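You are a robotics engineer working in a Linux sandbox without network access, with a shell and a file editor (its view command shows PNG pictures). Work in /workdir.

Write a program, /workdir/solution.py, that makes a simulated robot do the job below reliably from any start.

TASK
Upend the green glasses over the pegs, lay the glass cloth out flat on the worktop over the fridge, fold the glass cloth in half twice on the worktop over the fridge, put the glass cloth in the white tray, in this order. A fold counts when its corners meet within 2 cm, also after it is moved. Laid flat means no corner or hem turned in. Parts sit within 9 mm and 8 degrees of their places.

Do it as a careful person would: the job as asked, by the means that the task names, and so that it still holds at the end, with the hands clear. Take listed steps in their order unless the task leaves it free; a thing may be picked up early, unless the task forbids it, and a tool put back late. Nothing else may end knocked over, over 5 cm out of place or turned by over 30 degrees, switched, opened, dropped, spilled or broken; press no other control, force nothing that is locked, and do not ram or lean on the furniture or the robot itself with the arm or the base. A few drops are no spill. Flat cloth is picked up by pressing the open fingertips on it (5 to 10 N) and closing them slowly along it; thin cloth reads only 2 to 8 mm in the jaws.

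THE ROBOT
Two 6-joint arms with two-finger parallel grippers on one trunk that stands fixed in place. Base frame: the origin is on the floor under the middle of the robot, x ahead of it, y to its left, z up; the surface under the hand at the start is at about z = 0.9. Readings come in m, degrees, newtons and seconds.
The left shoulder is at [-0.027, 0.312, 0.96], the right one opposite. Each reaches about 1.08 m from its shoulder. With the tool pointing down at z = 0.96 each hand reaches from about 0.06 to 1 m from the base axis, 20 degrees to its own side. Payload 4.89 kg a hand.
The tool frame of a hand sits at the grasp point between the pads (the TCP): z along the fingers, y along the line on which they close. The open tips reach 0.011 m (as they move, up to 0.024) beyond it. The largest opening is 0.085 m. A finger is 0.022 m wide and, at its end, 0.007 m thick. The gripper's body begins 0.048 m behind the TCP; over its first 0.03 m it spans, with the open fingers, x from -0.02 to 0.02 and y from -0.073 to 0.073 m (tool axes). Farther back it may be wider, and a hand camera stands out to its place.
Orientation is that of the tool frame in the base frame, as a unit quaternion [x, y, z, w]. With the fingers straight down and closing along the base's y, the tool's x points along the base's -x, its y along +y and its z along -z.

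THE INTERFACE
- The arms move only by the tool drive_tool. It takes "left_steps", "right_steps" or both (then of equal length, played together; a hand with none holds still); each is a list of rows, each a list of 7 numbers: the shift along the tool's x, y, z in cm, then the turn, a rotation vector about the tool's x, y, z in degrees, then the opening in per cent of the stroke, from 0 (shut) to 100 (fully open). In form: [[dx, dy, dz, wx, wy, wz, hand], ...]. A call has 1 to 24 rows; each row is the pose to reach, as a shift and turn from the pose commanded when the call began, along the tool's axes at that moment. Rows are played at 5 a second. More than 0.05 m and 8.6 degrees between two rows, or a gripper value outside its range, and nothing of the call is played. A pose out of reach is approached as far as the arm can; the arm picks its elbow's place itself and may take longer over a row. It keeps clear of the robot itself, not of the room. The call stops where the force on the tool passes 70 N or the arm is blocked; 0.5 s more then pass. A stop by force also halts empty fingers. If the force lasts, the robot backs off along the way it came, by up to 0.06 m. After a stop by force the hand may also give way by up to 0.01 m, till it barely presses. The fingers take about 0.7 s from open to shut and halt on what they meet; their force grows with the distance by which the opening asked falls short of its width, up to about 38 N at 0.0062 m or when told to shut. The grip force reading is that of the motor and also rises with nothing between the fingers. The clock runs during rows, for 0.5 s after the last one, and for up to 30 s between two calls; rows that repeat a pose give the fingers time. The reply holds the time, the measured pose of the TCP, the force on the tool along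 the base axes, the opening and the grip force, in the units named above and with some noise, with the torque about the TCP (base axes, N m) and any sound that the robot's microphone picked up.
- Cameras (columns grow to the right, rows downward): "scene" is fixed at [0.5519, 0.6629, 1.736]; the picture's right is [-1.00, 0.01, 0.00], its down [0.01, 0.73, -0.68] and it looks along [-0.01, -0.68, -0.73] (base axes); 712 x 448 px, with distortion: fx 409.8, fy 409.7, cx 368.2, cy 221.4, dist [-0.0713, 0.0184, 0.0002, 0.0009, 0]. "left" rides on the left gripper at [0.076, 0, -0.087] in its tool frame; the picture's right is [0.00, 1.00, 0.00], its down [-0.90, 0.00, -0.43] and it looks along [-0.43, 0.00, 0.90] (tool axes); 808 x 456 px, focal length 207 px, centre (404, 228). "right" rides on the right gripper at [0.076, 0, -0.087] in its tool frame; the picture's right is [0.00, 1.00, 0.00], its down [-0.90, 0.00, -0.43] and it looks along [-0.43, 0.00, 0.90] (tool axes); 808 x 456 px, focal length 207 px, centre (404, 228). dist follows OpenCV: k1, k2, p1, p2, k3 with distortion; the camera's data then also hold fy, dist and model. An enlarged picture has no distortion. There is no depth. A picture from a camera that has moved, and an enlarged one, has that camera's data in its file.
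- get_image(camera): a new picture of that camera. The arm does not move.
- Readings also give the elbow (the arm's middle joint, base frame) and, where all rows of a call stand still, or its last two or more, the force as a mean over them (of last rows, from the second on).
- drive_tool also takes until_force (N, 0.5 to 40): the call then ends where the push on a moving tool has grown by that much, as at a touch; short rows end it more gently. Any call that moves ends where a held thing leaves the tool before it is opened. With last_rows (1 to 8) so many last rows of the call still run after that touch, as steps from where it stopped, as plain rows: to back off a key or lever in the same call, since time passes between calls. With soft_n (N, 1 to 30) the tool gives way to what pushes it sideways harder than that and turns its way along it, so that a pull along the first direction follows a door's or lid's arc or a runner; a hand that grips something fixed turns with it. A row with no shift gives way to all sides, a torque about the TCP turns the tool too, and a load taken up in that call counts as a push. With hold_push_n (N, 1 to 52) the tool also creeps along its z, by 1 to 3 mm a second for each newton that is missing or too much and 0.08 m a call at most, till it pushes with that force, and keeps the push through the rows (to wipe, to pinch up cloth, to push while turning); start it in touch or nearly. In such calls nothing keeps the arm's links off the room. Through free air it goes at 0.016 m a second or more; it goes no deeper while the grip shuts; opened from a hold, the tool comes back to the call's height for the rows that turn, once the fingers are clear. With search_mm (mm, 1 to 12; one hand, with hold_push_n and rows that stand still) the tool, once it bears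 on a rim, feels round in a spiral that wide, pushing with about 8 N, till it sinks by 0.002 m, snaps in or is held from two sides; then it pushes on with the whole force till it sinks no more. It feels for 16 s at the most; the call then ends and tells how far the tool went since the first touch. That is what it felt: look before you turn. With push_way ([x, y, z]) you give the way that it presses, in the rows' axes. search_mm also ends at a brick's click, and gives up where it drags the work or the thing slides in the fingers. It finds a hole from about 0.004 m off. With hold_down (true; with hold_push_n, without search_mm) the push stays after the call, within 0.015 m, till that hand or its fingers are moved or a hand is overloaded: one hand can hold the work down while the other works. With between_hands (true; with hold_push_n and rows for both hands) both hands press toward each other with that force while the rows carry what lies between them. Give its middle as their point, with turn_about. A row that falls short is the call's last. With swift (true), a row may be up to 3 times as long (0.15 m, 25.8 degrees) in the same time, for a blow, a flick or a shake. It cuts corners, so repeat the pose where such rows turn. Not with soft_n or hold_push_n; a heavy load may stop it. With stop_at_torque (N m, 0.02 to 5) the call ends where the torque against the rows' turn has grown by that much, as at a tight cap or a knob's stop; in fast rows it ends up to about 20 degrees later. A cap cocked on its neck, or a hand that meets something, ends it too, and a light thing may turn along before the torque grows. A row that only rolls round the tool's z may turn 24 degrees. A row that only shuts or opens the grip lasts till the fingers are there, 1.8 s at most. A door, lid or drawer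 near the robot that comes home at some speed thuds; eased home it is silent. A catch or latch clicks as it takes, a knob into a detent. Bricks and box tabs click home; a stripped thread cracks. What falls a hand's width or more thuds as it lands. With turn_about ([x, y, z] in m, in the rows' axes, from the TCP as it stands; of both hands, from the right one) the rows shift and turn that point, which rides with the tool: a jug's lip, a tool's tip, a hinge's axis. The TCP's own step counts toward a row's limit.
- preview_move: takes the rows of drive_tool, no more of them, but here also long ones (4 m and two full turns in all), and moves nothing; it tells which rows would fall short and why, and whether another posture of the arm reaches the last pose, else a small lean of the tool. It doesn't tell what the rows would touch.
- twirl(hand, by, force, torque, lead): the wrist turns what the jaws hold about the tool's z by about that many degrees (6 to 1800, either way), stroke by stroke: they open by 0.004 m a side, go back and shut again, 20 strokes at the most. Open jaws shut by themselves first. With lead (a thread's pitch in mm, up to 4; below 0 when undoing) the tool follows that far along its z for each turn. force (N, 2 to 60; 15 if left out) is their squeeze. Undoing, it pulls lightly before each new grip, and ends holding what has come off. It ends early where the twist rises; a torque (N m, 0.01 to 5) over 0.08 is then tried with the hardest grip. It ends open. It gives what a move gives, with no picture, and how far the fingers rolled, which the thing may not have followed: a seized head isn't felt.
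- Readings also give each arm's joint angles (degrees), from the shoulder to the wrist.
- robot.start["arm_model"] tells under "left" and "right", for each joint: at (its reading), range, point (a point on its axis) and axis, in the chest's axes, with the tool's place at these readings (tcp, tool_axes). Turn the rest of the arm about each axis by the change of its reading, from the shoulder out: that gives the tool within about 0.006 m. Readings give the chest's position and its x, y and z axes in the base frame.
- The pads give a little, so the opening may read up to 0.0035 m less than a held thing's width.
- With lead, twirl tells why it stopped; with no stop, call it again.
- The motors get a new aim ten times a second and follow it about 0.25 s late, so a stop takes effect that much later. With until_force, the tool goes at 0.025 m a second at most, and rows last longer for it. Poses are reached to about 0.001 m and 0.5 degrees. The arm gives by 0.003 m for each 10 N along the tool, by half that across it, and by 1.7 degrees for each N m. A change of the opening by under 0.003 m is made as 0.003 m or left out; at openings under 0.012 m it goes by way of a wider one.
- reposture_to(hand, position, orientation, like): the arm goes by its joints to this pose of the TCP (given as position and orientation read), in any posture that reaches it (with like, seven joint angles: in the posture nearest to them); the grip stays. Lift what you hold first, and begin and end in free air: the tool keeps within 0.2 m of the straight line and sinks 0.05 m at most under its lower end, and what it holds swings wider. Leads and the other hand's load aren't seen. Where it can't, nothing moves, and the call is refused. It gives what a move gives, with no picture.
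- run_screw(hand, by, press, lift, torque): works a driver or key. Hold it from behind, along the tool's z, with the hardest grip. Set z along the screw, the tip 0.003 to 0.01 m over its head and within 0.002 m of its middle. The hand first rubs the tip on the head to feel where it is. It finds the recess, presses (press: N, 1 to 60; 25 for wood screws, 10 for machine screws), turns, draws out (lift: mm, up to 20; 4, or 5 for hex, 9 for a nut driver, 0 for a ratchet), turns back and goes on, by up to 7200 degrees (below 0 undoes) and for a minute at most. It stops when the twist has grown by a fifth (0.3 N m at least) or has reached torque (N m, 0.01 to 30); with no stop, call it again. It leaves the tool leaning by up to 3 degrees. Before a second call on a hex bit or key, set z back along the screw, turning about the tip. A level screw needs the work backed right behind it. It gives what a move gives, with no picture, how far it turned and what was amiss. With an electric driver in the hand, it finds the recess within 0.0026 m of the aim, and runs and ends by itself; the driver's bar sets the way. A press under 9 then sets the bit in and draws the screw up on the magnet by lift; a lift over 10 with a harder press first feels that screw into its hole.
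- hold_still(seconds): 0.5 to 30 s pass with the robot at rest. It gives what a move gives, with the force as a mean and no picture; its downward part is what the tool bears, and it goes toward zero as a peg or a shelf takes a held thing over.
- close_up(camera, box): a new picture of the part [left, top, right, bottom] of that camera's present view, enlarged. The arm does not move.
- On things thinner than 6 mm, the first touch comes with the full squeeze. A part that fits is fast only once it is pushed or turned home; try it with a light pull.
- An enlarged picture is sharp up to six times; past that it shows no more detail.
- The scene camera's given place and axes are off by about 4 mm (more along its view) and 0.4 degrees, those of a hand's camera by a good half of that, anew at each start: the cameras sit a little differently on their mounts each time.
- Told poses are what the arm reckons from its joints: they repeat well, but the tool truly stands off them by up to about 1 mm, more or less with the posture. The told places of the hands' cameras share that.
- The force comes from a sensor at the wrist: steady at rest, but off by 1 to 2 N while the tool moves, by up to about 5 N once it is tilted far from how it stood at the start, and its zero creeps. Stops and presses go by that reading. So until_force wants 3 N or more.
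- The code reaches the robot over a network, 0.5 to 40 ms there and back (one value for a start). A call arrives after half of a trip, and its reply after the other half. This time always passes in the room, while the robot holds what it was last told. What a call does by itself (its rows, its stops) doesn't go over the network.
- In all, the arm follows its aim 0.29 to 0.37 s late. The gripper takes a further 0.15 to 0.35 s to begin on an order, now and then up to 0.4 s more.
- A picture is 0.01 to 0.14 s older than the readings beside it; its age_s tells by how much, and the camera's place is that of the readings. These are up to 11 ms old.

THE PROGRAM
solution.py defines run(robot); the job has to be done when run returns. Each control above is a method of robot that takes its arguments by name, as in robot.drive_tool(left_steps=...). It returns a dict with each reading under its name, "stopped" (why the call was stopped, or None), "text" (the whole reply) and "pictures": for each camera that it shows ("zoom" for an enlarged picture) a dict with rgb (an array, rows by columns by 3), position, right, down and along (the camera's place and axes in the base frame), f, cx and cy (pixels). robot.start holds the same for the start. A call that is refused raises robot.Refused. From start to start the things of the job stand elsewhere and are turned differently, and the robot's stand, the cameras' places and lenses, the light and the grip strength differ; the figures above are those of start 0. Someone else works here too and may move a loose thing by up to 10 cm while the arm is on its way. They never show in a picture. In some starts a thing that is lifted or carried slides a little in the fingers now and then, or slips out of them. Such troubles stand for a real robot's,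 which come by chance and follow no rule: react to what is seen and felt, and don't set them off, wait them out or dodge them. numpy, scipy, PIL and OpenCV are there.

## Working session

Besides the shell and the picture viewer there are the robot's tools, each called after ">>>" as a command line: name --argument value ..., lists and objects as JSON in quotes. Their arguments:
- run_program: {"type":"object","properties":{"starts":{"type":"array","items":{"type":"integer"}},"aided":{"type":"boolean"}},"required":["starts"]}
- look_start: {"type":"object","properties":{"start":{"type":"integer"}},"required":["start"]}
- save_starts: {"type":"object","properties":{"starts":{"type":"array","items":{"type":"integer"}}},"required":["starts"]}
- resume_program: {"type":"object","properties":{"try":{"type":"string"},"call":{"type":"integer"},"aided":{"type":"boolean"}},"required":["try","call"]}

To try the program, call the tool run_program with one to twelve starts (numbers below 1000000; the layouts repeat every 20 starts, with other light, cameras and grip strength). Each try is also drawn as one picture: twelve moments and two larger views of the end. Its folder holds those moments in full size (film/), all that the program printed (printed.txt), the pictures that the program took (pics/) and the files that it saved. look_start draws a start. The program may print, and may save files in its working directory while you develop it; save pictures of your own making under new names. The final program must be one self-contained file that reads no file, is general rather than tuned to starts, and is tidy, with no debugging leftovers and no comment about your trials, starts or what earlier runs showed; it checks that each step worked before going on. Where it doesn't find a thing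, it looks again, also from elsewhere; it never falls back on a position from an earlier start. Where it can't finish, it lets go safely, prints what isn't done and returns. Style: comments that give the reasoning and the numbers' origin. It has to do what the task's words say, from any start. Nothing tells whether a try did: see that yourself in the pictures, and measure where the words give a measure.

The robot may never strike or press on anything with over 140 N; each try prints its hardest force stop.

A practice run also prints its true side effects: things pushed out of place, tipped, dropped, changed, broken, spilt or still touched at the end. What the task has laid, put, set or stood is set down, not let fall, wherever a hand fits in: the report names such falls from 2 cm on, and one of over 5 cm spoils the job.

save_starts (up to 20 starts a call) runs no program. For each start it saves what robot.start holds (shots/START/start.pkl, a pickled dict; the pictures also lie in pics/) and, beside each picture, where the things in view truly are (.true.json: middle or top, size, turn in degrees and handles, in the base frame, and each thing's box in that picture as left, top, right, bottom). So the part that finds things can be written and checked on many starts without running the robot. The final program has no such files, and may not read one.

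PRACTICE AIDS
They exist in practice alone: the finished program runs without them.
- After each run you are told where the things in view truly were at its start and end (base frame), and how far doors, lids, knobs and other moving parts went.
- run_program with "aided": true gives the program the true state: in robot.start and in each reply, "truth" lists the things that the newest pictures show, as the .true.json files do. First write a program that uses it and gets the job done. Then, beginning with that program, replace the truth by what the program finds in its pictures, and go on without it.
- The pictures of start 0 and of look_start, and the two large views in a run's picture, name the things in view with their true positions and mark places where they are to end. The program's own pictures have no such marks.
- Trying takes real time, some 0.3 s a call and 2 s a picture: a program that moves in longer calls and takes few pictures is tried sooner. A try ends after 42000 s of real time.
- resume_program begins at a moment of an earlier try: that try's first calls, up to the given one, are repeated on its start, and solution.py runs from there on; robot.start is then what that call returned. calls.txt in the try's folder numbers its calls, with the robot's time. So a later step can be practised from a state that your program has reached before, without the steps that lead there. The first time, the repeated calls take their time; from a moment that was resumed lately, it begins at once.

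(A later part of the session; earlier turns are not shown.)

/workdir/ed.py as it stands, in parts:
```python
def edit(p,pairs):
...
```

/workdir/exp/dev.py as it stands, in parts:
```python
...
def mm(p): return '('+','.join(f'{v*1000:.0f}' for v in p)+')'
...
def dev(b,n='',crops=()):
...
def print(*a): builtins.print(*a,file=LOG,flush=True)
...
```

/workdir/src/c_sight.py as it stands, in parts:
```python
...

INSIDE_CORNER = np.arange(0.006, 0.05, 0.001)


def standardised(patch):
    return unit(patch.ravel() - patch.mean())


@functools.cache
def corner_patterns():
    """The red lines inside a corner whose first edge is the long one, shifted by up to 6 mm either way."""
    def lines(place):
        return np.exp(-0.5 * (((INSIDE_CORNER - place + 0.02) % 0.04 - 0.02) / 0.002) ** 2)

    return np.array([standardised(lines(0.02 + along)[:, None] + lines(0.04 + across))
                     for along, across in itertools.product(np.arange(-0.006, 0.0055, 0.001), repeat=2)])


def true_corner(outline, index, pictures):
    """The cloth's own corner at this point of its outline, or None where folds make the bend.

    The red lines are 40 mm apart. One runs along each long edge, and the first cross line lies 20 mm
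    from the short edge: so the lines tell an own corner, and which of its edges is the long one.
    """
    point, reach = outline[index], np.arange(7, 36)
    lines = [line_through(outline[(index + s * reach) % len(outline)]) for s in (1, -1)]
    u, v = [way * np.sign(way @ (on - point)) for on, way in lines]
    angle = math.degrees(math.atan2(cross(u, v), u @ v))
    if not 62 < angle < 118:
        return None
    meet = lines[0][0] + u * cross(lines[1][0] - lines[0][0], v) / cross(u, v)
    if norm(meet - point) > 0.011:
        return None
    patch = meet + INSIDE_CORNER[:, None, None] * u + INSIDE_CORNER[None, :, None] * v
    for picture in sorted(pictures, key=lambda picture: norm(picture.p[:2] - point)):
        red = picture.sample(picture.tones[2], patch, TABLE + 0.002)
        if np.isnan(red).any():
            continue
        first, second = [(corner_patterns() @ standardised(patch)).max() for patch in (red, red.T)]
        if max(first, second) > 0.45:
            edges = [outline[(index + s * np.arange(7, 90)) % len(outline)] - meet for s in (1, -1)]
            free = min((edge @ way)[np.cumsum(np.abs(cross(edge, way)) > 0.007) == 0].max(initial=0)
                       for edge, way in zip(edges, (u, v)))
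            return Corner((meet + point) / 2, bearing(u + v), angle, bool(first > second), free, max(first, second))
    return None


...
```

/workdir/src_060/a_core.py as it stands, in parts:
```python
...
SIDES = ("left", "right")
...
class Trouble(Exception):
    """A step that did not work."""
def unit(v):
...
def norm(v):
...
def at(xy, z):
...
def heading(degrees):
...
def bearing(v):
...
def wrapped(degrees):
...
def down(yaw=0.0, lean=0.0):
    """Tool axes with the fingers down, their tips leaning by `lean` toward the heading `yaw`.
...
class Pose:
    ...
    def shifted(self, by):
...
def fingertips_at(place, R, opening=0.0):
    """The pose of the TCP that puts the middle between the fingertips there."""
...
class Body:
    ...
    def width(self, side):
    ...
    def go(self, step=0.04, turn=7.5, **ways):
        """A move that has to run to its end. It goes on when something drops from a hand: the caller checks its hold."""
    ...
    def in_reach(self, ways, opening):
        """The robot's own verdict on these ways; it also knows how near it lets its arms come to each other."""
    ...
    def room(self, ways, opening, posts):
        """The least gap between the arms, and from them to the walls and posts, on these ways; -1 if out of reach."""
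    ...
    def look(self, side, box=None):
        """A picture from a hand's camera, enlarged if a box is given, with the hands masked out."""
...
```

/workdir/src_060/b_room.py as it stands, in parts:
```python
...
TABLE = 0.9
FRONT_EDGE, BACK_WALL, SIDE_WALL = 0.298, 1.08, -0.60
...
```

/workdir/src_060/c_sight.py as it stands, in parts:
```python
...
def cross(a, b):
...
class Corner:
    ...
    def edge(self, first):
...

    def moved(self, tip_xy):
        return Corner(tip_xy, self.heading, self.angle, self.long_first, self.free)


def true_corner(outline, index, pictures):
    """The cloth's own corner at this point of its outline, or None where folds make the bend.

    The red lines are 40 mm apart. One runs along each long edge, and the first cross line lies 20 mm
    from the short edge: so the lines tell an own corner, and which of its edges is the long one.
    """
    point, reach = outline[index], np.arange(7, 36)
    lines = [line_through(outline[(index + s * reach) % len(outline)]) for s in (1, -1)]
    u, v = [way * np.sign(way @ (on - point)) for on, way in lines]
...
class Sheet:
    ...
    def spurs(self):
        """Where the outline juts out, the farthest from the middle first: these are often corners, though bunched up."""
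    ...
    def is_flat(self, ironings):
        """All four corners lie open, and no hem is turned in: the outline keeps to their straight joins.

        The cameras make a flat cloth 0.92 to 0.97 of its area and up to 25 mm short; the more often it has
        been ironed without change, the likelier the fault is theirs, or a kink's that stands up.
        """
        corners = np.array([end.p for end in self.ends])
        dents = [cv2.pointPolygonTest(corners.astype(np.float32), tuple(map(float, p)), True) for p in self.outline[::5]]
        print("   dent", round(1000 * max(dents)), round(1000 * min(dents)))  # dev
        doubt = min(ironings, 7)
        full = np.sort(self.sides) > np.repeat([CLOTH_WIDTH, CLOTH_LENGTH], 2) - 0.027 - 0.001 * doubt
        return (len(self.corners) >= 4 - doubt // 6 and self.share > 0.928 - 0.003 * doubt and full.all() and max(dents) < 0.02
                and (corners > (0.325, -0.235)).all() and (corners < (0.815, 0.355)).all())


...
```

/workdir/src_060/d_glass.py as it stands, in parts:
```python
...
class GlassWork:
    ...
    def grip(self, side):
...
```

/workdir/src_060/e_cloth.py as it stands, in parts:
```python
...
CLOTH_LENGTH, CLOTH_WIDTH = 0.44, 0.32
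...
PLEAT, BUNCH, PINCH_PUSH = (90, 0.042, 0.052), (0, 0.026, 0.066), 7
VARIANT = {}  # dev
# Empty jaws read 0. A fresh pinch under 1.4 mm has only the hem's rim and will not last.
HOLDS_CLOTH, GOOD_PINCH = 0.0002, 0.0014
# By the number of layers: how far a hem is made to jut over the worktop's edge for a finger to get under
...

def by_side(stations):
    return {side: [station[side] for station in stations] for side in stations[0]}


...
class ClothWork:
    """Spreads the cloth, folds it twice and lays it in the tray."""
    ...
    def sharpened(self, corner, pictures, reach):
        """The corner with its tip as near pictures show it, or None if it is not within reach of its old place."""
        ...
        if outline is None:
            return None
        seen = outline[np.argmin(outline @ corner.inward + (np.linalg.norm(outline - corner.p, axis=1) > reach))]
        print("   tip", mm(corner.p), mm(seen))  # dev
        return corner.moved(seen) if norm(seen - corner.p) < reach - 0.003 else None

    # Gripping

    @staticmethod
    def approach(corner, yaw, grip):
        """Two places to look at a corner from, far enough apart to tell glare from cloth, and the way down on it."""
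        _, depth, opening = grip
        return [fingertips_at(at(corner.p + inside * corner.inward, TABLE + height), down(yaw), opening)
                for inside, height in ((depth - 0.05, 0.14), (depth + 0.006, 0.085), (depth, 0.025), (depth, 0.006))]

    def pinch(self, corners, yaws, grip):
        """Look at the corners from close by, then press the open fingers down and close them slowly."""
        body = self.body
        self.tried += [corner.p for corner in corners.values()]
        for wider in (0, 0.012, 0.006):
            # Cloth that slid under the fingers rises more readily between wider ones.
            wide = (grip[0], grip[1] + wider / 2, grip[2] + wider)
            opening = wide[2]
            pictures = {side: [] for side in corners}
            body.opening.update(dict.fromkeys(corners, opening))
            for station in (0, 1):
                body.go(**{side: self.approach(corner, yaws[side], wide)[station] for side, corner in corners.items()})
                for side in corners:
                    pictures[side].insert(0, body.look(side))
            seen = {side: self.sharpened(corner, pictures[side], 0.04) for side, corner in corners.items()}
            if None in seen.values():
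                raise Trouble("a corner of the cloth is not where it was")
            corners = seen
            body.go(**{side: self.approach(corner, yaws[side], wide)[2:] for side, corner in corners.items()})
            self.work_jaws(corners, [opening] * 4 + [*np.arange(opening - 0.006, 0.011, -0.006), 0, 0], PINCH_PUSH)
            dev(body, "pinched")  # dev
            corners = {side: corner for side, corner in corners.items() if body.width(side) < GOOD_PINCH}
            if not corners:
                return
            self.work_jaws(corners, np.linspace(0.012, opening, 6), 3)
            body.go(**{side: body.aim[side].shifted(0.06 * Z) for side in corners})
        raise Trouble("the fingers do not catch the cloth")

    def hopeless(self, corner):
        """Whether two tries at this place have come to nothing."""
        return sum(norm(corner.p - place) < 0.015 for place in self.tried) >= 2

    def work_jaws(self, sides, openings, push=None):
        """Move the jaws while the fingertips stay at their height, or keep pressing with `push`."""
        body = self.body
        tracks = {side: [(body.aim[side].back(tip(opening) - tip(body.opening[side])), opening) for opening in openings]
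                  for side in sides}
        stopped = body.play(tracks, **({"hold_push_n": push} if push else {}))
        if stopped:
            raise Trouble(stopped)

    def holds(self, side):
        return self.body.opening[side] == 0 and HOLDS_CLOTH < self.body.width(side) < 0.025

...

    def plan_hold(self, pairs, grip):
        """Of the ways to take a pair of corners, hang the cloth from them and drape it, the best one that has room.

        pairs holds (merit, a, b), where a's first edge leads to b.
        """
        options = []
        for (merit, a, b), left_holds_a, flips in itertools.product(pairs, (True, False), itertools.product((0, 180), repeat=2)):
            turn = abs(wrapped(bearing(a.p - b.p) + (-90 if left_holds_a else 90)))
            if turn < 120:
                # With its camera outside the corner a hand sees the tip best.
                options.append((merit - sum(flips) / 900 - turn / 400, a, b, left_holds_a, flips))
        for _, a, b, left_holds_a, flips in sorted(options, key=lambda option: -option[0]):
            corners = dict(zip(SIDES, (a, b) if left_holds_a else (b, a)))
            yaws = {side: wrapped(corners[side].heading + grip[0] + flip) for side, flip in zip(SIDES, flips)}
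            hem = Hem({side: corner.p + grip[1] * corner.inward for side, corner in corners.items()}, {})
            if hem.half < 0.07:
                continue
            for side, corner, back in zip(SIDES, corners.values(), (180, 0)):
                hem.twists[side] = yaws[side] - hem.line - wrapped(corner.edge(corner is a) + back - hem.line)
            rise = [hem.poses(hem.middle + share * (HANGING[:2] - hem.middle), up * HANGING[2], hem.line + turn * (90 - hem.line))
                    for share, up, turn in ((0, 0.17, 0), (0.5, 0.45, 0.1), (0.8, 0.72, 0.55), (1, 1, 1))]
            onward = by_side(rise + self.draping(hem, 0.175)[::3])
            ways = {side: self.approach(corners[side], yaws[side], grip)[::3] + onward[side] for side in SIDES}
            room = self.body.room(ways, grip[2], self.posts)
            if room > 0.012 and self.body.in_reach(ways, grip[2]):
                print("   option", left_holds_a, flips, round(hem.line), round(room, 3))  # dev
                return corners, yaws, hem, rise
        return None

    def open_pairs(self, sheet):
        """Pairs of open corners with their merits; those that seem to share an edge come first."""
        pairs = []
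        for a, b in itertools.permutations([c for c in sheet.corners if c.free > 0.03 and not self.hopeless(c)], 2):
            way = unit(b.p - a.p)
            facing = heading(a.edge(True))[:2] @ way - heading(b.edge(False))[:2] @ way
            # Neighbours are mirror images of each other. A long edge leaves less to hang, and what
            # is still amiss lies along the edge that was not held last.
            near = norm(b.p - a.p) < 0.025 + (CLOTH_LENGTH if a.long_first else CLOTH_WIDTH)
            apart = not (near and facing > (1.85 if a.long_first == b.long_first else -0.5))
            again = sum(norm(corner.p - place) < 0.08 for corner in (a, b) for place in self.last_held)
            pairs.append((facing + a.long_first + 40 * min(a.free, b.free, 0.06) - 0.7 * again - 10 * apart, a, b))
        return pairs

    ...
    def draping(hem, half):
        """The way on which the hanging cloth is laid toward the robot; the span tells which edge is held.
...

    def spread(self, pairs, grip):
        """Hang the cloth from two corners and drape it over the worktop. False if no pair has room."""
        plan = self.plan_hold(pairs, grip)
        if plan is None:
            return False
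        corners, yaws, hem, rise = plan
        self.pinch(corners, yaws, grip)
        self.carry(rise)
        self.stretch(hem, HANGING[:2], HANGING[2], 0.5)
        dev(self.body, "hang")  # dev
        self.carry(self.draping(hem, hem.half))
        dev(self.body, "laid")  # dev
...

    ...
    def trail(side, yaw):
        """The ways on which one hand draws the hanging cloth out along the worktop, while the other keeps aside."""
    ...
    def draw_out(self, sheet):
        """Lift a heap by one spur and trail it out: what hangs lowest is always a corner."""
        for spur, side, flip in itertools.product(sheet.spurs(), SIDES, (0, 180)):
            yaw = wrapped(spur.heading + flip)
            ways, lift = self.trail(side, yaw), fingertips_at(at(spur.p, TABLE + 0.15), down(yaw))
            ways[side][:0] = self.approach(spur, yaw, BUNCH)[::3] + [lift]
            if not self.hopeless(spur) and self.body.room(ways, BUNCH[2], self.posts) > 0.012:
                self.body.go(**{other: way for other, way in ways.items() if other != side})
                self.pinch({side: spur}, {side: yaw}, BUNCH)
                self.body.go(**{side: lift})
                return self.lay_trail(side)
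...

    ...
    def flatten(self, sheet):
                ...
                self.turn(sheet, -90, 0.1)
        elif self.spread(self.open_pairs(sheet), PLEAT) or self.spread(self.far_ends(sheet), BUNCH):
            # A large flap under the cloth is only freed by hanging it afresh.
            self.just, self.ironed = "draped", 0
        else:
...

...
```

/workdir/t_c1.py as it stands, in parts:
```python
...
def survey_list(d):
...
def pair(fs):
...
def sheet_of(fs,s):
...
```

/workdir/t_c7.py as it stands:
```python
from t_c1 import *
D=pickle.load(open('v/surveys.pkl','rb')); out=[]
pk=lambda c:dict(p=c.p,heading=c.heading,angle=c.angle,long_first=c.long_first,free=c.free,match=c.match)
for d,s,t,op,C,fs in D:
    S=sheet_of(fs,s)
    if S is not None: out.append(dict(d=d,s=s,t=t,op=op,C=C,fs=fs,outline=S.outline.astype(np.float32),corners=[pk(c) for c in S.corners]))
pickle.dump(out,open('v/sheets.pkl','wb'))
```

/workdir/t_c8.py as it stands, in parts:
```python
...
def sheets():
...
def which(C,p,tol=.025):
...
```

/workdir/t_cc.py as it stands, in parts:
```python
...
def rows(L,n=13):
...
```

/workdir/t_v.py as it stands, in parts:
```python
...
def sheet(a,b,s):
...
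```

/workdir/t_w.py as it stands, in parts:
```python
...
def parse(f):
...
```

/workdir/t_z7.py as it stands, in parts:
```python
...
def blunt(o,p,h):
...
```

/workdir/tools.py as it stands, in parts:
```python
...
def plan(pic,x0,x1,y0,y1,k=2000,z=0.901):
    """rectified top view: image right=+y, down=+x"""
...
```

View /workdir/v/a.png

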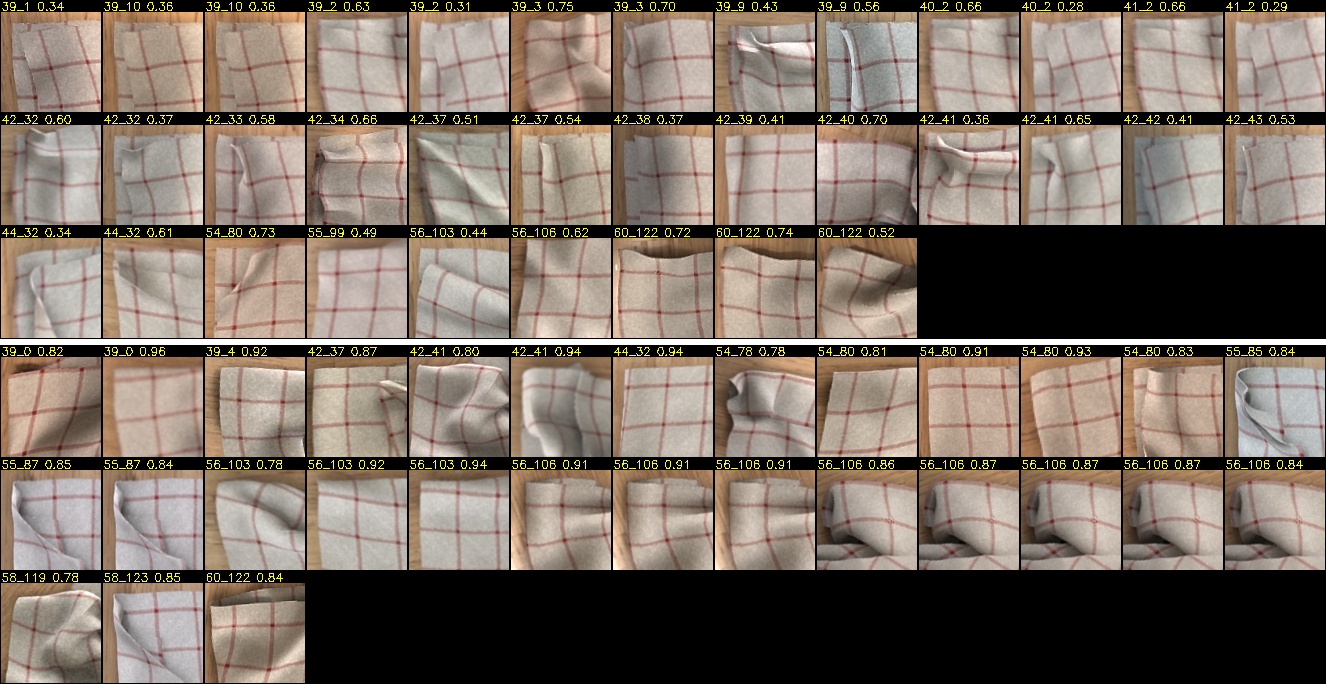

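```bash
cd /workdir && python - <<'E'
from ed import edit
import re
s=open('src/c_sight.py').read()
a=s.index('INSIDE_CORNER = '); b=s.index('def true_corner')
s=s[:a]+'''INSIDE_CORNER = np.arange(0.006, 0.05, 0.001)


def lines_match(red, first):
    """How well a corner's patch correlates with red lines across its rows, 40 mm apart from `first` on.

    The outline may miss the red hem, which shifts them by up to 9 mm and slants them a little.
    """
    def match(shift, slope):
        off = (INSIDE_CORNER[:, None] + slope * (INSIDE_CORNER - 0.025) - first - shift + 0.02) % 0.04 - 0.02
        lines = np.exp(-0.5 * (off / 0.002) ** 2)
        return unit(lines - lines.mean()).ravel() @ unit(red - red.mean()).ravel()

    return max(itertools.starmap(match, itertools.product(np.arange(-0.009, 0.0055, 0.001), (-0.1, 0, 0.1))))


'''+s[b:]
open('src/c_sight.py','w').write(s)
edit('src/c_sight.py',[('''        first, second = [(corner_patterns() @ standardised(patch)).max() for patch in (red, red.T)]
        if max(first, second) > 0.45:
''','''        # Open corners match by 0.8 or more; folds seldom reach 0.7.
        first, second = [(lines_match(rows, 0.02) + lines_match(rows.T, 0.04)) / math.sqrt(2) for rows in (red, red.T)]
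        if max(first, second) > 0.7:
''')])
E
cat > t_cd.py <<'E'
# corner matches of the last flat survey before each first fold
from t_c1 import *
from t_w import parse
for d in sorted(glob.glob('runs/05[4-9]_*')):
    s=int(d.split('start')[1]); P=parse(d+'/log.txt'); nf=[k for k,e in enumerate(P) if e['sec']=='fold1']
    if not nf: continue
    t=[e['t'] for e in P[:nf[0]] if e['n']=='survey'][-1]; L=[x for x in survey_list(d) if x[0]==t]
    if not L: continue
    t,op,C,fs=L[0]; S=sheet_of(fs,s); m={int(np.linalg.norm(C[:,:2]-c.p,axis=1).argmin()):c.match for c in S.corners}
    print(d[5:],op,*[f"{m.get(j,0):.2f}" for j in range(4)],end='   |  ' if s%2 else '\n')
E
python t_cd.py; python t_c7.py; python t_c8.py
```

```text
054_start72 1.0 0.86 0.92 0.96 0.96
054_start73 1.0 0.89 0.91 0.93 0.93   |  054_start74 1.0 0.91 0.94 0.95 0.96
054_start75 1.0 0.93 0.94 0.96 0.96   |  054_start76 1.0 0.94 0.87 0.92 0.95
054_start77 1.0 0.96 0.93 0.94 0.93   |  054_start78 0.99 0.92 0.93 0.93 0.97
054_start79 1.0 0.90 0.92 0.94 0.96   |  054_start80 0.99 0.88 0.85 0.94 0.96
054_start81 1.0 0.90 0.90 0.95 0.97   |  054_start82 1.0 0.91 0.90 0.86 0.93
054_start83 1.0 0.89 0.89 0.92 0.95   |  055_start84 0.99 0.90 0.93 0.94 0.97
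055_start85 1.0 0.89 0.92 0.94 0.96   |  055_start86 1.0 0.90 0.90 0.94 0.96
055_start87 1.0 0.89 0.92 0.96 0.94   |  055_start89 1.0 0.87 0.93 0.95 0.97   |  055_start90 1.0 0.92 0.89 0.94 0.96
055_start91 1.0 0.89 0.90 0.94 0.94   |  055_start96 1.0 0.83 0.91 0.91 0.96
055_start97 1.0 0.90 0.91 0.94 0.96   |  055_start98 1.0 0.92 0.96 0.92 0.92
055_start99 1.0 0.84 0.93 0.95 0.95   |  056_start101 1.0 0.87 0.94 0.95 0.96   |  056_start102 1.0 0.93 0.92 0.93 0.96
056_start104 1.0 0.88 0.92 0.95 0.93
056_start105 0.99 0.86 0.92 0.94 0.80   |  056_start107 0.99 0.91 0.94 0.96 0.96   |  056_start108 0.99 0.87 0.92 0.94 0.95
056_start109 1.0 0.86 0.92 0.93 0.97   |  056_start110 1.0 0.95 0.95 0.88 0.92
058_start112 1.0 0.92 0.94 0.96 0.77
058_start113 1.0 0.94 0.94 0.95 0.96   |  058_start114 1.0 0.93 0.93 0.96 0.97
058_start115 1.0 0.92 0.94 0.95 0.95   |  058_start116 1.0 0.91 0.92 0.95 0.94
058_start117 1.0 0.84 0.89 0.93 0.95   |  058_start118 0.99 0.91 0.90 0.91 0.90
058_start119 1.0 0.90 0.93 0.96 0.95   |  058_start120 1.0 0.93 0.95 0.96 0.96
058_start121 0.99 0.96 0.00 0.93 0.91   |  058_start122 0.97 0.92 0.91 0.94 0.95
058_start123 1.0 0.91 0.93 0.94 0.96   |  059_start118 1.0 0.92 0.89 0.92 0.92
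72
0 [0.87 0.87 0.88 0.89 0.89 0.9  0.9  0.9  0.9  0.9  0.91 0.91] [0.96 0.96 0.96 0.96 0.96]
1 [0.87 0.87 0.88 0.88 0.89 0.89 0.89 0.89 0.9  0.9  0.91 0.91] [0.96 0.97 0.97 0.97 0.97]
2 [0. 0. 0. 0. 0. 0. 0. 0. 0. 0. 0. 0.] [0.74 0.74 0.78 0.79 0.82]
3 [0. 0. 0. 0. 0. 0. 0. 0. 0. 0. 0. 0.] [0.   0.   0.   0.73 0.78]
4 [0. 0. 0. 0. 0. 0. 0. 0. 0. 0. 0. 0.] [0.77 0.77 0.78 0.78 0.78]
0.45 0/0 0/0 0/0 0/0
0.5 0/0 0/0 0/0 0/0
0.55 0/0 0/0 0/0 0/0
0.6 0/0 0/0 0/0 0/0
0.65 0/0 0/0 0/0 0/0
0.7 1/1 15/17 10/50 11/39
0.75 0/0 8/8 12/20 11/24
0.8 0/0 5/6 4/7 19/35
0.85 0/0 4/9 15/16 69/78
0.9 0/0 4/4 15/16 284/295
0.95 0/0 0/0 1/1 90/92
```

```bash
cd /workdir && grep -v "dent\|curl\|tip\|over \|line\|glass\|survey w\|hover\|seat\|hub\|rolled\|seen" runs/058_start122/log.txt | cut -c1-150 | sed -n '1,75p' | grep "survey\|==\|span\|pinched\|scooped\|released"; cat > t_ce.py <<'E'
from t_c1 import *
from t_w import parse
d='runs/058_start122'; P=parse(d+'/log.txt'); nf=[k for k,e in enumerate(P) if e['sec']=='fold1']
t=[e['t'] for e in P[:nf[0]] if e['n']=='survey'][-1]; t,op,C,fs=[x for x in survey_list(d) if x[0]==t][0]; a,b=pair(fs); S=sheet_of(fs,122); ims=[]
for p in (a,b):
  row=[]
  for c in C:
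    k=3000; im=plan(p,c[0]-.05,c[0]+.05,c[1]-.05,c[1]+.05,k=k)[:299,:299].copy(); im=np.clip(im*1.4,0,255).astype(np.uint8); cv2.circle(im,(150,150),4,(0,255,0),1); row.append(im)
  ims.append(np.hstack(row))
cv2.imwrite('v/a.png',np.vstack(ims))
E
python t_ce.py
```

```text
== flat
329 survey L(569,210,334)w0.0 R(561,-229,328)w0.0 T 0.28 (364,-347,1) (594,-361,3) (588,-199,1) (357,-215,1) D 268 278
342 survey L(570,210,333)w0.0 R(560,-229,326)w0.0 T 0.45 (423,-295,1) (609,-204,3) (642,-84,1) (363,-156,1) D 304 251
361 pinched L(578,-174,1)w2.9 R(376,-149,3)w6.5 T 0.44 (408,-303,1) (591,-186,1) (648,-74,1) (372,-154,1) D 332 221
   span 0.323 [-0.6 -3.  -0.4] [0.3 2.2 0.3]
394 survey L(570,211,336)w0.0 R(561,-230,326)w0.0 T 0.48 (478,-144,1) (359,240,3) (517,165,1) (351,-98,9) D 311 338
407 pinched L(476,151,1)w1.9 R(443,-121,2)w1.6 T 0.44 (473,-155,27) (371,241,3) (489,154,1) (372,-107,7) D 311 348
   span 0.472 [-0.7 -3.  -0.6] [0.2 3.  0.3]
437 survey L(570,210,335)w0.0 R(560,-230,325)w0.0 T 0.43 (397,-216,19) (472,90,1) (361,277,2) (471,-82,11) D 495 172
455 pinched L(344,263,-0)w4.0 R(451,-78,2)w10.0 T 0.39 (431,-206,19) (470,92,1) (344,264,1) (468,-77,10) D 478 169
   span 0.377 [-0.5 -1.3  0.3] [-0.2  1.4  0.2]
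477 survey L(570,210,336)w0.0 R(560,-231,325)w0.0 T 0.82 (598,-170,1) (571,262,2) (362,262,2) (374,-143,16) D 492 451
497 survey L(568,211,331)w0.0 R(557,-228,322)w0.0 T 0.99 (671,-156,1) (669,273,1) (369,295,4) (368,-128,1) D 543 501
513 survey L(571,213,330)w0.0 R(559,-233,319)w0.0 T 0.98 (313,-67,1) (743,-38,2) (746,260,4) (322,230,1) D 543 499
530 survey L(570,210,336)w0.0 R(560,-230,326)w0.0 T 0.98 (373,322,1) (402,-107,2) (699,-112,4) (668,314,1) D 543 498
552 survey L(569,210,335)w0.0 R(560,-229,326)w0.0 T 0.99 (368,297,1) (357,-134,2) (666,-157,3) (657,260,1) D 543 495
567 survey L(570,211,332)w0.0 R(562,-231,321)w0.0 T 0.99 (369,293,1) (355,-136,3) (665,-156,4) (661,262,1) D 538 502
581 survey L(570,211,331)w0.0 R(560,-230,322)w0.0 T 0.97 (371,289,1) (357,-141,3) (663,-152,4) (663,265,1) D 529 508
== fold1
604 scooped L(292,211,1)w1.6 R(293,-176,4)w2.4 T 0.98 (284,230,14) (283,-196,18) (587,-203,2) (576,215,1) D 529 505
   span 0.396 [-0.7 -1.4  0.1] [-0.2  2.   0.3]
621 released L(507,253,108)w23.6 R(517,-220,108)w24.0 T 0.52 (524,236,7) (532,-199,8) (529,-206,2) (520,206,1) G 31 10 all 442
625 survey L(570,211,335)w0.0 R(560,-230,326)w0.0 T 0.52 (524,236,7) (532,-199,8) (529,-206,2) (520,206,1) G 31 10 all 442
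640 survey L(570,212,331)w0.0 R(560,-232,319)w0.0 T 0.52 (768,-2,6) (332,-16,8) (325,-13,2) (738,2,1) G 31 10 all 443
== fold2
664 scooped L(295,109,5)w2.9 R(294,2,4)w3.6 T 0.51 (708,-29,8) (280,-18,24) (277,-14,26) (681,-22,1) G 29 5 all 432
   span 0.107 [-0.7 -1.3 -0.2] [-0.3  1.5 -0.3]
683 released L(544,127,123)w23.6 R(552,-55,110)w23.6 T 0.26 (572,-38,2) (572,-40,5) (574,-38,7) (545,-31,1) G 28 3 all 30
687 survey L(571,210,335)w0.0 R(563,-229,325)w0.0 T 0.26 (572,-38,2) (572,-40,5) (574,-38,7) (545,-31,1) G 28 3 all 30
== tray
708 survey L(570,210,336)w0.0 R(563,-228,325)w0.0 T 0.27 (349,43,2) (348,44,4) (346,43,6) (376,34,1) G 28 3 all 32
```

View /workdir/v/a.png

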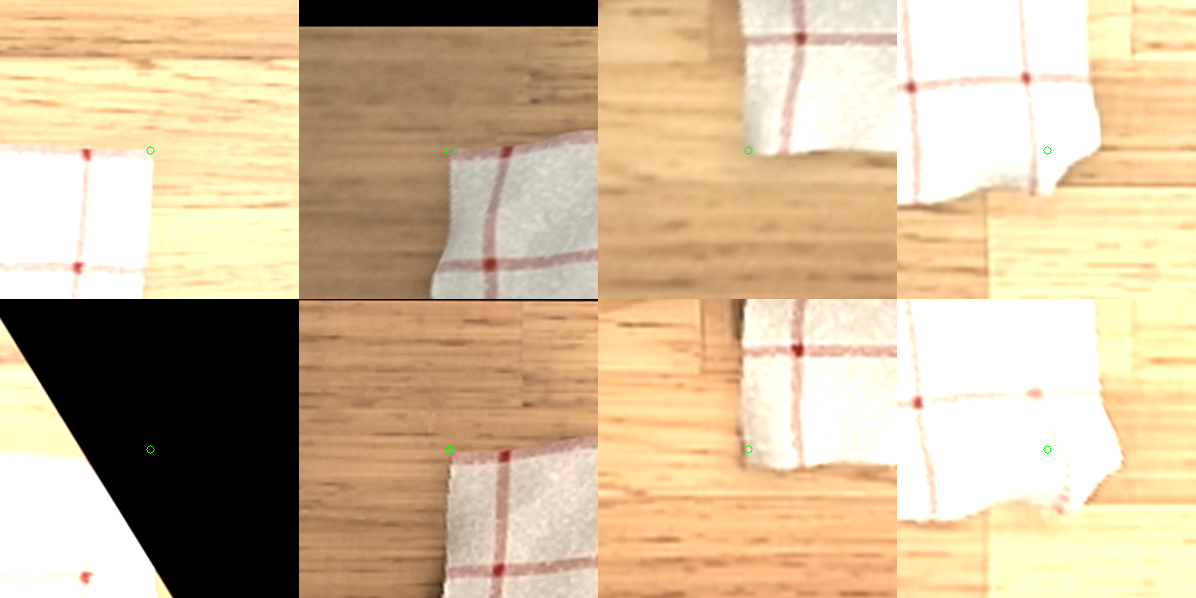

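```bash
cd /workdir && cat > t_cf.py <<'E'
from t_c1 import *
R=[]
for d in sorted(glob.glob('runs/05[1-9]_*')+glob.glob('runs/060*')):
    s=int(d.split('start')[1])
    for t,op,C,fs in survey_list(d):
        if op<.96: continue
        try: S=sheet_of(fs,s)
        except Exception: continue
        if S is None or S.overhangs or S.share<.9: continue
        for e in S.ends:
            j=np.linalg.norm(C[:,:2]-e.p,axis=1).argmin(); deep=(S.outline-e.p)@e.inward; f=[]
            for dd in (.002,.003,.005): f.append(np.ptp(cross(S.outline[deep<dd],e.inward))*1000)
            R.append((d[5:],t,j,round(1000*(C[j,:2]-e.p)@e.inward),round(C[j,2]*1000),*np.round(f)))
pickle.dump(R,open('v/blunt.pkl','wb'))
A=np.array([r[3:] for r in R],float); print(len(A)); print(np.percentile(A,[1,10,50,90,97,99,100],axis=0))
for r in sorted(R,key=lambda r:-r[6])[:28]: print(*r)
print()
for r in sorted(R,key=lambda r:-r[3])[:14]: print(*r)
E
python t_cf.py
```

```text
924
[[-10.     1.     4.     6.     9.  ]
 [ -6.     1.     4.     7.    11.  ]
 [ -2.     1.     6.     8.    13.  ]
 [  2.     5.     8.    11.    16.  ]
 [  5.    12.    10.31  14.    19.  ]
 [ 12.    20.77  27.    28.77  32.77]
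 [ 21.    29.    39.    44.    59.  ]]
056_start100 759 3 13 21 39.0 44.0 49.0
059_start118 472 1 15 29 38.0 42.0 51.0
056_start100 802 3 12 21 28.0 39.0 46.0
056_start100 778 3 13 21 35.0 37.0 46.0
056_start100 821 3 12 20 34.0 37.0 42.0
056_start100 740 3 14 21 29.0 34.0 40.0
059_start118 414 1 11 29 28.0 33.0 59.0
058_start121 758 1 3 1 29.0 32.0 37.0
059_start118 529 1 13 28 27.0 32.0 55.0
058_start122 581 3 11 1 27.0 29.0 33.0
058_start122 567 3 12 1 27.0 28.0 32.0
058_start122 552 3 12 1 9.0 23.0 28.0
058_start122 530 3 2 1 20.0 22.0 26.0
058_start122 513 3 1 1 18.0 21.0 24.0
058_start122 497 3 -1 1 18.0 19.0 23.0
056_start110 792 2 -5 1 13.0 18.0 24.0
051_start65 436 1 -1 1 11.0 17.0 22.0
058_start117 436 1 -3 1 13.0 17.0 21.0
056_start110 740 2 -4 1 11.0 16.0 19.0
056_start110 763 2 -6 1 11.0 16.0 21.0
056_start110 778 2 -5 1 11.0 16.0 19.0
058_start112 416 1 -13 1 13.0 16.0 21.0
058_start112 489 2 -10 1 12.0 16.0 21.0
058_start112 511 2 -10 1 13.0 16.0 19.0
058_start112 526 2 -9 1 11.0 16.0 19.0
058_start112 540 2 -9 1 8.0 16.0 21.0
051_start62 404 1 1 1 10.0 14.0 21.0
054_start72 457 1 -7 1 8.0 14.0 19.0

058_start121 536 1 21 14 6.0 7.0 8.0
058_start121 646 1 17 15 4.0 7.0 8.0
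059_start118 472 1 15 29 38.0 42.0 51.0
056_start100 740 3 14 21 29.0 34.0 40.0
058_start121 433 1 14 11 5.0 6.0 8.0
056_start100 759 3 13 21 39.0 44.0 49.0
056_start100 778 3 13 21 35.0 37.0 46.0
058_start121 830 1 13 11 4.0 6.0 7.0
059_start118 529 1 13 28 27.0 32.0 55.0
056_start100 802 3 12 21 28.0 39.0 46.0
056_start100 821 3 12 20 34.0 37.0 42.0
058_start122 552 3 12 1 9.0 23.0 28.0
058_start122 567 3 12 1 27.0 28.0 32.0
058_start122 581 3 11 1 27.0 29.0 33.0
```

```bash
cd /workdir && python - <<'E'
from ed import edit
s=open('src/e_cloth.py').read()
a=s.index('    @staticmethod\n    def approach('); b=s.index('    def hopeless(')
s=s[:a]+'''    @staticmethod
    def approach(corner, yaw, wider=0.0):
        """Two places to look at a corner from, far enough apart to tell glare from cloth, and the way down on it."""
        _, depth, opening = grip_for(corner, wider)
        return [fingertips_at(at(corner.p + inside * corner.inward, TABLE + height), down(yaw), opening)
                for inside, height in ((depth - 0.05, 0.14), (depth + 0.006, 0.085), (depth, 0.025), (depth, 0.006))]

    def pinch(self, corners, yaws):
        """Look at the corners from close by, then press the open fingers down and close them slowly.

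        A pleat that stays shut while the other hand tries again is apt to keep a kink. So the hands close one
        after the other, and after a miss both begin afresh.
        """
        body, wider = self.body, dict.fromkeys(corners, 0.0)
        self.tried += [corner.p for corner in corners.values()]
        for more in (0.012, 0.006, 0.0):
            openings = {side: grip_for(corner, wider[side])[2] for side, corner in corners.items()}
            pictures = {side: [] for side in corners}
            body.opening.update(openings)
            for station in (0, 1):
                body.go(**{side: self.approach(corner, yaws[side], wider[side])[station] for side, corner in corners.items()})
                for side in corners:
                    pictures[side].insert(0, body.look(side))
            corners = {side: self.sharpened(corner, pictures[side], 0.04) for side, corner in corners.items()}
            if None in corners.values():
                raise Trouble("a corner of the cloth is not where it was")
            body.go(**{side: self.approach(corner, yaws[side], wider[side])[2:] for side, corner in corners.items()})
            for side in sorted(corners, reverse=True):
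                closing = [openings[side]] * 4 + [*np.arange(openings[side] - 0.006, 0.011, -0.006), 0, 0]
                self.work_jaws([side], closing, PINCH_PUSH)
                dev(body, "pinched")  # dev
                if body.width(side) < GOOD_PINCH:
                    # Cloth that slid under the fingers rises more readily between wider ones.
                    wider[side] = more
                    break
            else:
                return
            for side in [side for side in corners if body.opening[side] == 0]:
                self.work_jaws([side], np.linspace(0.012, openings[side], 6), 3)
            body.go(**{side: body.aim[side].shifted(0.06 * Z) for side in corners})
        raise Trouble("the fingers do not catch the cloth")

'''+s[s.index('    def work_jaws('):]
a=s.index('    def open_pairs('); b=s.index('    @staticmethod\n    def draping(')
s=s[:a]+'''    def places(self, sheet):
        """Where to take the cloth, each with the odds that it is a corner: open corners, and other spurs of the outline.

        A place where two tries have come to nothing is left out; where the hands held it last, little is to be gained.
        """
        odds = {corner: min(3 * corner.match - 1.7, 1.0) for corner in sheet.corners if corner.free > 0.03}
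        odds.update({spur: 0.1 + 10 * spur.free for spur in sheet.spurs() if all(norm(spur.p - corner.p) > 0.025 for corner in odds)})
        return {place: chance * (0.8 if any(norm(place.p - held) < 0.08 for held in self.last_held) else 1)
                for place, chance in odds.items() if sum(norm(place.p - tried) < 0.015 for tried in self.tried) < 2}

    def neighbours(self, sheet):
        """Pairs of places that seem to share an edge, with their merits. A long edge leaves less to hang."""
        odds, pairs = self.places(sheet), []
        for a, b in itertools.permutations(odds, 2):
            long_edge = a.long_first if a.match else not b.long_first
            if a.match and b.match and a.long_first != b.long_first:
                # Neighbours are mirror images of each other; the edge between them may lie in any curve.
                way = unit(b.p - a.p)
                facing = heading(a.edge(True))[:2] @ way - heading(b.edge(False))[:2] @ way
                shared = (norm(b.p - a.p) < 0.025 + a.length(True)) * min(0.6 + 0.25 * facing, 1.0) * (facing > -0.5)
            else:
                shared = max(a.leads_to(b.p, True), b.leads_to(a.p, False))
            chance = odds[a] * odds[b] * shared * (1 if long_edge else 0.8)
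            if chance > 0.12:
                pairs.append((5 * chance, a, b))
        return pairs

    def far_ends(self, sheet):
        """Pairs of places far apart. Hung from any two corners, even opposite ones, the cloth bares the other two."""
        odds = self.places(sheet)
        pairs = [(10 * norm(b.p - a.p) + 3 * (odds[a] + odds[b]), a, b) for a, b in itertools.combinations(odds, 2)]
        return [pair for pair in pairs if pair[0] > 4.8]

'''+s[b:]
open('src/e_cloth.py','w').write(s)
edit('src/e_cloth.py',[
('def plan_hold(self, pairs, grip):','def plan_hold(self, pairs):'),
('''corners[side].heading + grip[0] + flip)''','''corners[side].heading + grip_for(corners[side])[0] + flip)'''),
('''corner.p + grip[1] * corner.inward for''','''corner.p + grip_for(corner)[1] * corner.inward for'''),
('''self.approach(corners[side], yaws[side], grip)[::3] + onward''','''self.approach(corners[side], yaws[side])[::3] + onward'''),
('''            room = self.body.room(ways, grip[2], self.posts)
            if room > 0.012 and self.body.in_reach(ways, grip[2]):
                print("   option", left_holds_a, flips, round(hem.line), round(room, 3))  # dev
''','''            opening = max(grip_for(a)[2], grip_for(b)[2])
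            if self.body.room(ways, opening, self.posts) > 0.012 and self.body.in_reach(ways, opening):
                print("   option", left_holds_a, flips, round(hem.line), mm(a.p), round(a.match, 2), mm(b.p), round(b.match, 2), round(_, 1))  # dev
'''),
('def spread(self, pairs, grip):','def spread(self, pairs):'),('self.plan_hold(pairs, grip)','self.plan_hold(pairs)'),('self.pinch(corners, yaws, grip)','self.pinch(corners, yaws)'),
('''        """Lift a heap by one spur and trail it out: what hangs lowest is always a corner."""
        for spur, side, flip in itertools.product(sheet.spurs(), SIDES, (0, 180)):
            yaw = wrapped(spur.heading + flip)
            ways, lift = self.trail(side, yaw), fingertips_at(at(spur.p, TABLE + 0.15), down(yaw))
            ways[side][:0] = self.approach(spur, yaw, BUNCH)[::3] + [lift]
            if not self.hopeless(spur) and self.body.room(ways, BUNCH[2], self.posts) > 0.012:
                self.body.go(**{other: way for other, way in ways.items() if other != side})
                self.pinch({side: spur}, {side: yaw}, BUNCH)
''','''        """Lift a heap by one place and trail it out: what hangs lowest is always a corner."""
        odds, self.just = self.places(sheet), "trailed"
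        places = sorted(odds, key=lambda place: -odds[place] - 2 * norm(place.p - sheet.middle))
        for place, side, flip in itertools.product(places, SIDES, (0, 180)):
            yaw = wrapped(place.heading + grip_for(place)[0] + flip)
            ways, lift = self.trail(side, yaw), fingertips_at(at(place.p, TABLE + 0.15), down(yaw))
            ways[side][:0] = self.approach(place, yaw)[::3] + [lift]
            if self.body.room(ways, BUNCH[2], self.posts) > 0.012:
                self.body.go(**{other: way for other, way in ways.items() if other != side})
                self.pinch({side: place}, {side: yaw})
'''),
('''        elif self.spread(self.open_pairs(sheet), PLEAT) or self.spread(self.far_ends(sheet), BUNCH):
            # A large flap under the cloth is only freed by hanging it afresh.
''','''        elif self.spread(self.neighbours(sheet)) or (self.just != "draped" and self.spread(self.far_ends(sheet))):
            # A large flap under the cloth is only freed by hanging it afresh; a doubled cloth, by hanging from one hand.
'''),
('''# Empty jaws read 0. A fresh pinch under 1.4 mm has only the hem's rim and will not last.
HOLDS_CLOTH, GOOD_PINCH = 0.0002, 0.0014''','''# Empty jaws read up to 0.4 mm, held cloth 1.5 mm or more. A fresh pinch under 1.4 mm has only the hem's rim.
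HOLDS_CLOTH, GOOD_PINCH = 0.0008, 0.0014'''),
('''def by_side(stations):''','''def grip_for(corner, wider=0.0):
    turn, depth, opening = PLEAT if corner.match else BUNCH
    return turn, depth + wider / 2, opening + wider


def by_side(stations):'''),
])
edit('src/c_sight.py',[('''    def moved(self, tip_xy):''','''    def length(self, first):
        return CLOTH_LENGTH if self.long_first == first else CLOTH_WIDTH

    def leads_to(self, place, first):
        """The odds that this edge of an open corner ends at a spur there: it lies about straight ahead, and about as far."""
        if not self.match:
            return 0.0
        inside = wrapped(bearing(place - self.p) - self.edge(first)) * (1 if first else -1)
        share = norm(place - self.p) / self.length(first)
        return float(-25 < inside < 15 and share < 1.04) * min(2.5 * share - 1.2, 1.0)

    def moved(self, tip_xy):'''),
('''        doubt = min(ironings, 7)
''','''        # 3 mm behind its tip a corner is up to 18 mm across; a turned-in tip leaves it blunter.
        blunt = max(np.ptp(cross(self.outline[(self.outline - end.p) @ end.inward < 0.003], end.inward)) for end in self.ends)
        print("   blunt", round(1000 * blunt))  # dev
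        doubt = min(ironings, 7)
'''),
('''and full.all() and max(dents) < 0.02
''','''and full.all()
                and max(dents) < 0.02 and (blunt < 0.02 or doubt == 7)
''')])
E
grep -n "hopeless\|open_pairs\|grip\[" src/*.py
cat > t_cg.py <<'E'
from t_c8 import *
import collections
A=sheets(); W=ClothWork.__new__(ClothWork); W.last_held=[]; W.tried=[]; seen=set(); N=collections.Counter(); bad=[]
for e,S in A:
    if S.middle[1]<-.15 or S.outline[:,1].min()<-.33 or (S.outline[:,0]<FRONT_EDGE+.0105).sum()>40: continue
    C=e['C']
    if max(norm(C[0]-C[3]),norm(C[1]-C[2]))<.07: continue
    kind='first' if e['d'] not in seen else 'big' if S.share>.65 else 'mess'; seen.add(e['d'])
    P=W.neighbours(S); src='nb'
    if not P: P=W.far_ends(S); src='far'
    if not P: N[kind,'none']+=1; continue
    m,a,b=max(P,key=lambda p:p[0]); i,j=which(C,a.p,.03),which(C,b.p,.03)
    res='false' if None in(i,j) or i==j else 'diag' if (i-j)%2==0 else 'good'
    N[kind,src,int(a.match>0)+int(b.match>0),res]+=1
    if src=='nb' and res!='good': bad.append((e,S,a,b,m))
    if kind=='first' and {i,j}!={0,1} and int(e['d'][5:8])>=50: print(e['d'],i,j,m)
for k in sorted(N): print(k,N[k])
print(sorted(round(x[-1],1) for x in bad))
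E
python t_cg.py | sed 's/np.float64//g'
```

```text
('big', 'far', 0, 'diag') 1
('big', 'nb', 1, 'false') 4
('big', 'nb', 1, 'good') 15
('big', 'nb', 2, 'false') 1
('big', 'nb', 2, 'good') 67
('first', 'far', 0, 'false') 1
('first', 'nb', 1, 'false') 2
('first', 'nb', 2, 'false') 1
('first', 'nb', 2, 'good') 94
('mess', 'far', 0, 'diag') 3
('mess', 'far', 0, 'false') 29
('mess', 'far', 0, 'good') 3
('mess', 'far', 1, 'diag') 1
('mess', 'far', 1, 'false') 10
('mess', 'far', 1, 'good') 1
('mess', 'nb', 1, 'diag') 2
('mess', 'nb', 1, 'false') 11
('mess', 'nb', 1, 'good') 12
('mess', 'nb', 2, 'diag') 9
('mess', 'nb', 2, 'false') 16
('mess', 'nb', 2, 'good') 14
('mess', 'none') 14
[(0.7), (0.7), (0.8), (0.9), (1.0), (1.0), (1.1), (1.1), (1.1), (1.1), (1.1), (1.3), (1.5), (1.6), (1.6), (1.8), (1.8), (1.8), (1.8), (1.9), (1.9), (2.0), (2.0), (2.0), (2.1), (2.2), (2.5), (2.5), (2.5), (2.5), (2.6), (2.7), (3.0), (3.3), (3.4), (3.5), (3.5), (3.6), (3.8), (4.0), (4.3), (5.0), (5.0), (5.0), (5.0), (5.0)]
```

```bash
cd /workdir && cat >> t_cg.py <<'E'
ims=[];k=380
for e,S,a,b,m in sorted(bad,key=lambda x:-x[-1])[:30]:
    pa,pb=pair(e['fs']); im=np.hstack([plan(pb,.29,.75,-.25,0,k=k),plan(pa,.29,.75,0,.36,k=k)]); im=np.clip(im*(200/np.percentile(im,95)),0,255).astype(np.uint8)
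    px=lambda p:(int((p[1]+.25)*k),int((p[0]-.29)*k)); cv2.putText(im,f"{e['d'][6:8]}_{e['s']} {e['t']} m{m:.1f}",(3,170),0,.45,(0,255,255),1)
    for j,c in enumerate(e['C']): cv2.putText(im,str(j),(px(c)[0]-4,px(c)[1]+4),0,.45,(0,255,0),1)
    for c in (a,b): cv2.circle(im,px(c.p),9,(255,0,0) if c.match else (0,0,255),1)
    ims.append(im)
n=6; ims+=[ims[0]*0]*(-len(ims)%n)
cv2.imwrite('v/a.png',np.vstack([np.hstack(ims[i:i+n]) for i in range(0,len(ims),n)]))
E
python t_cg.py >/dev/null
```

```text
(no output)
```

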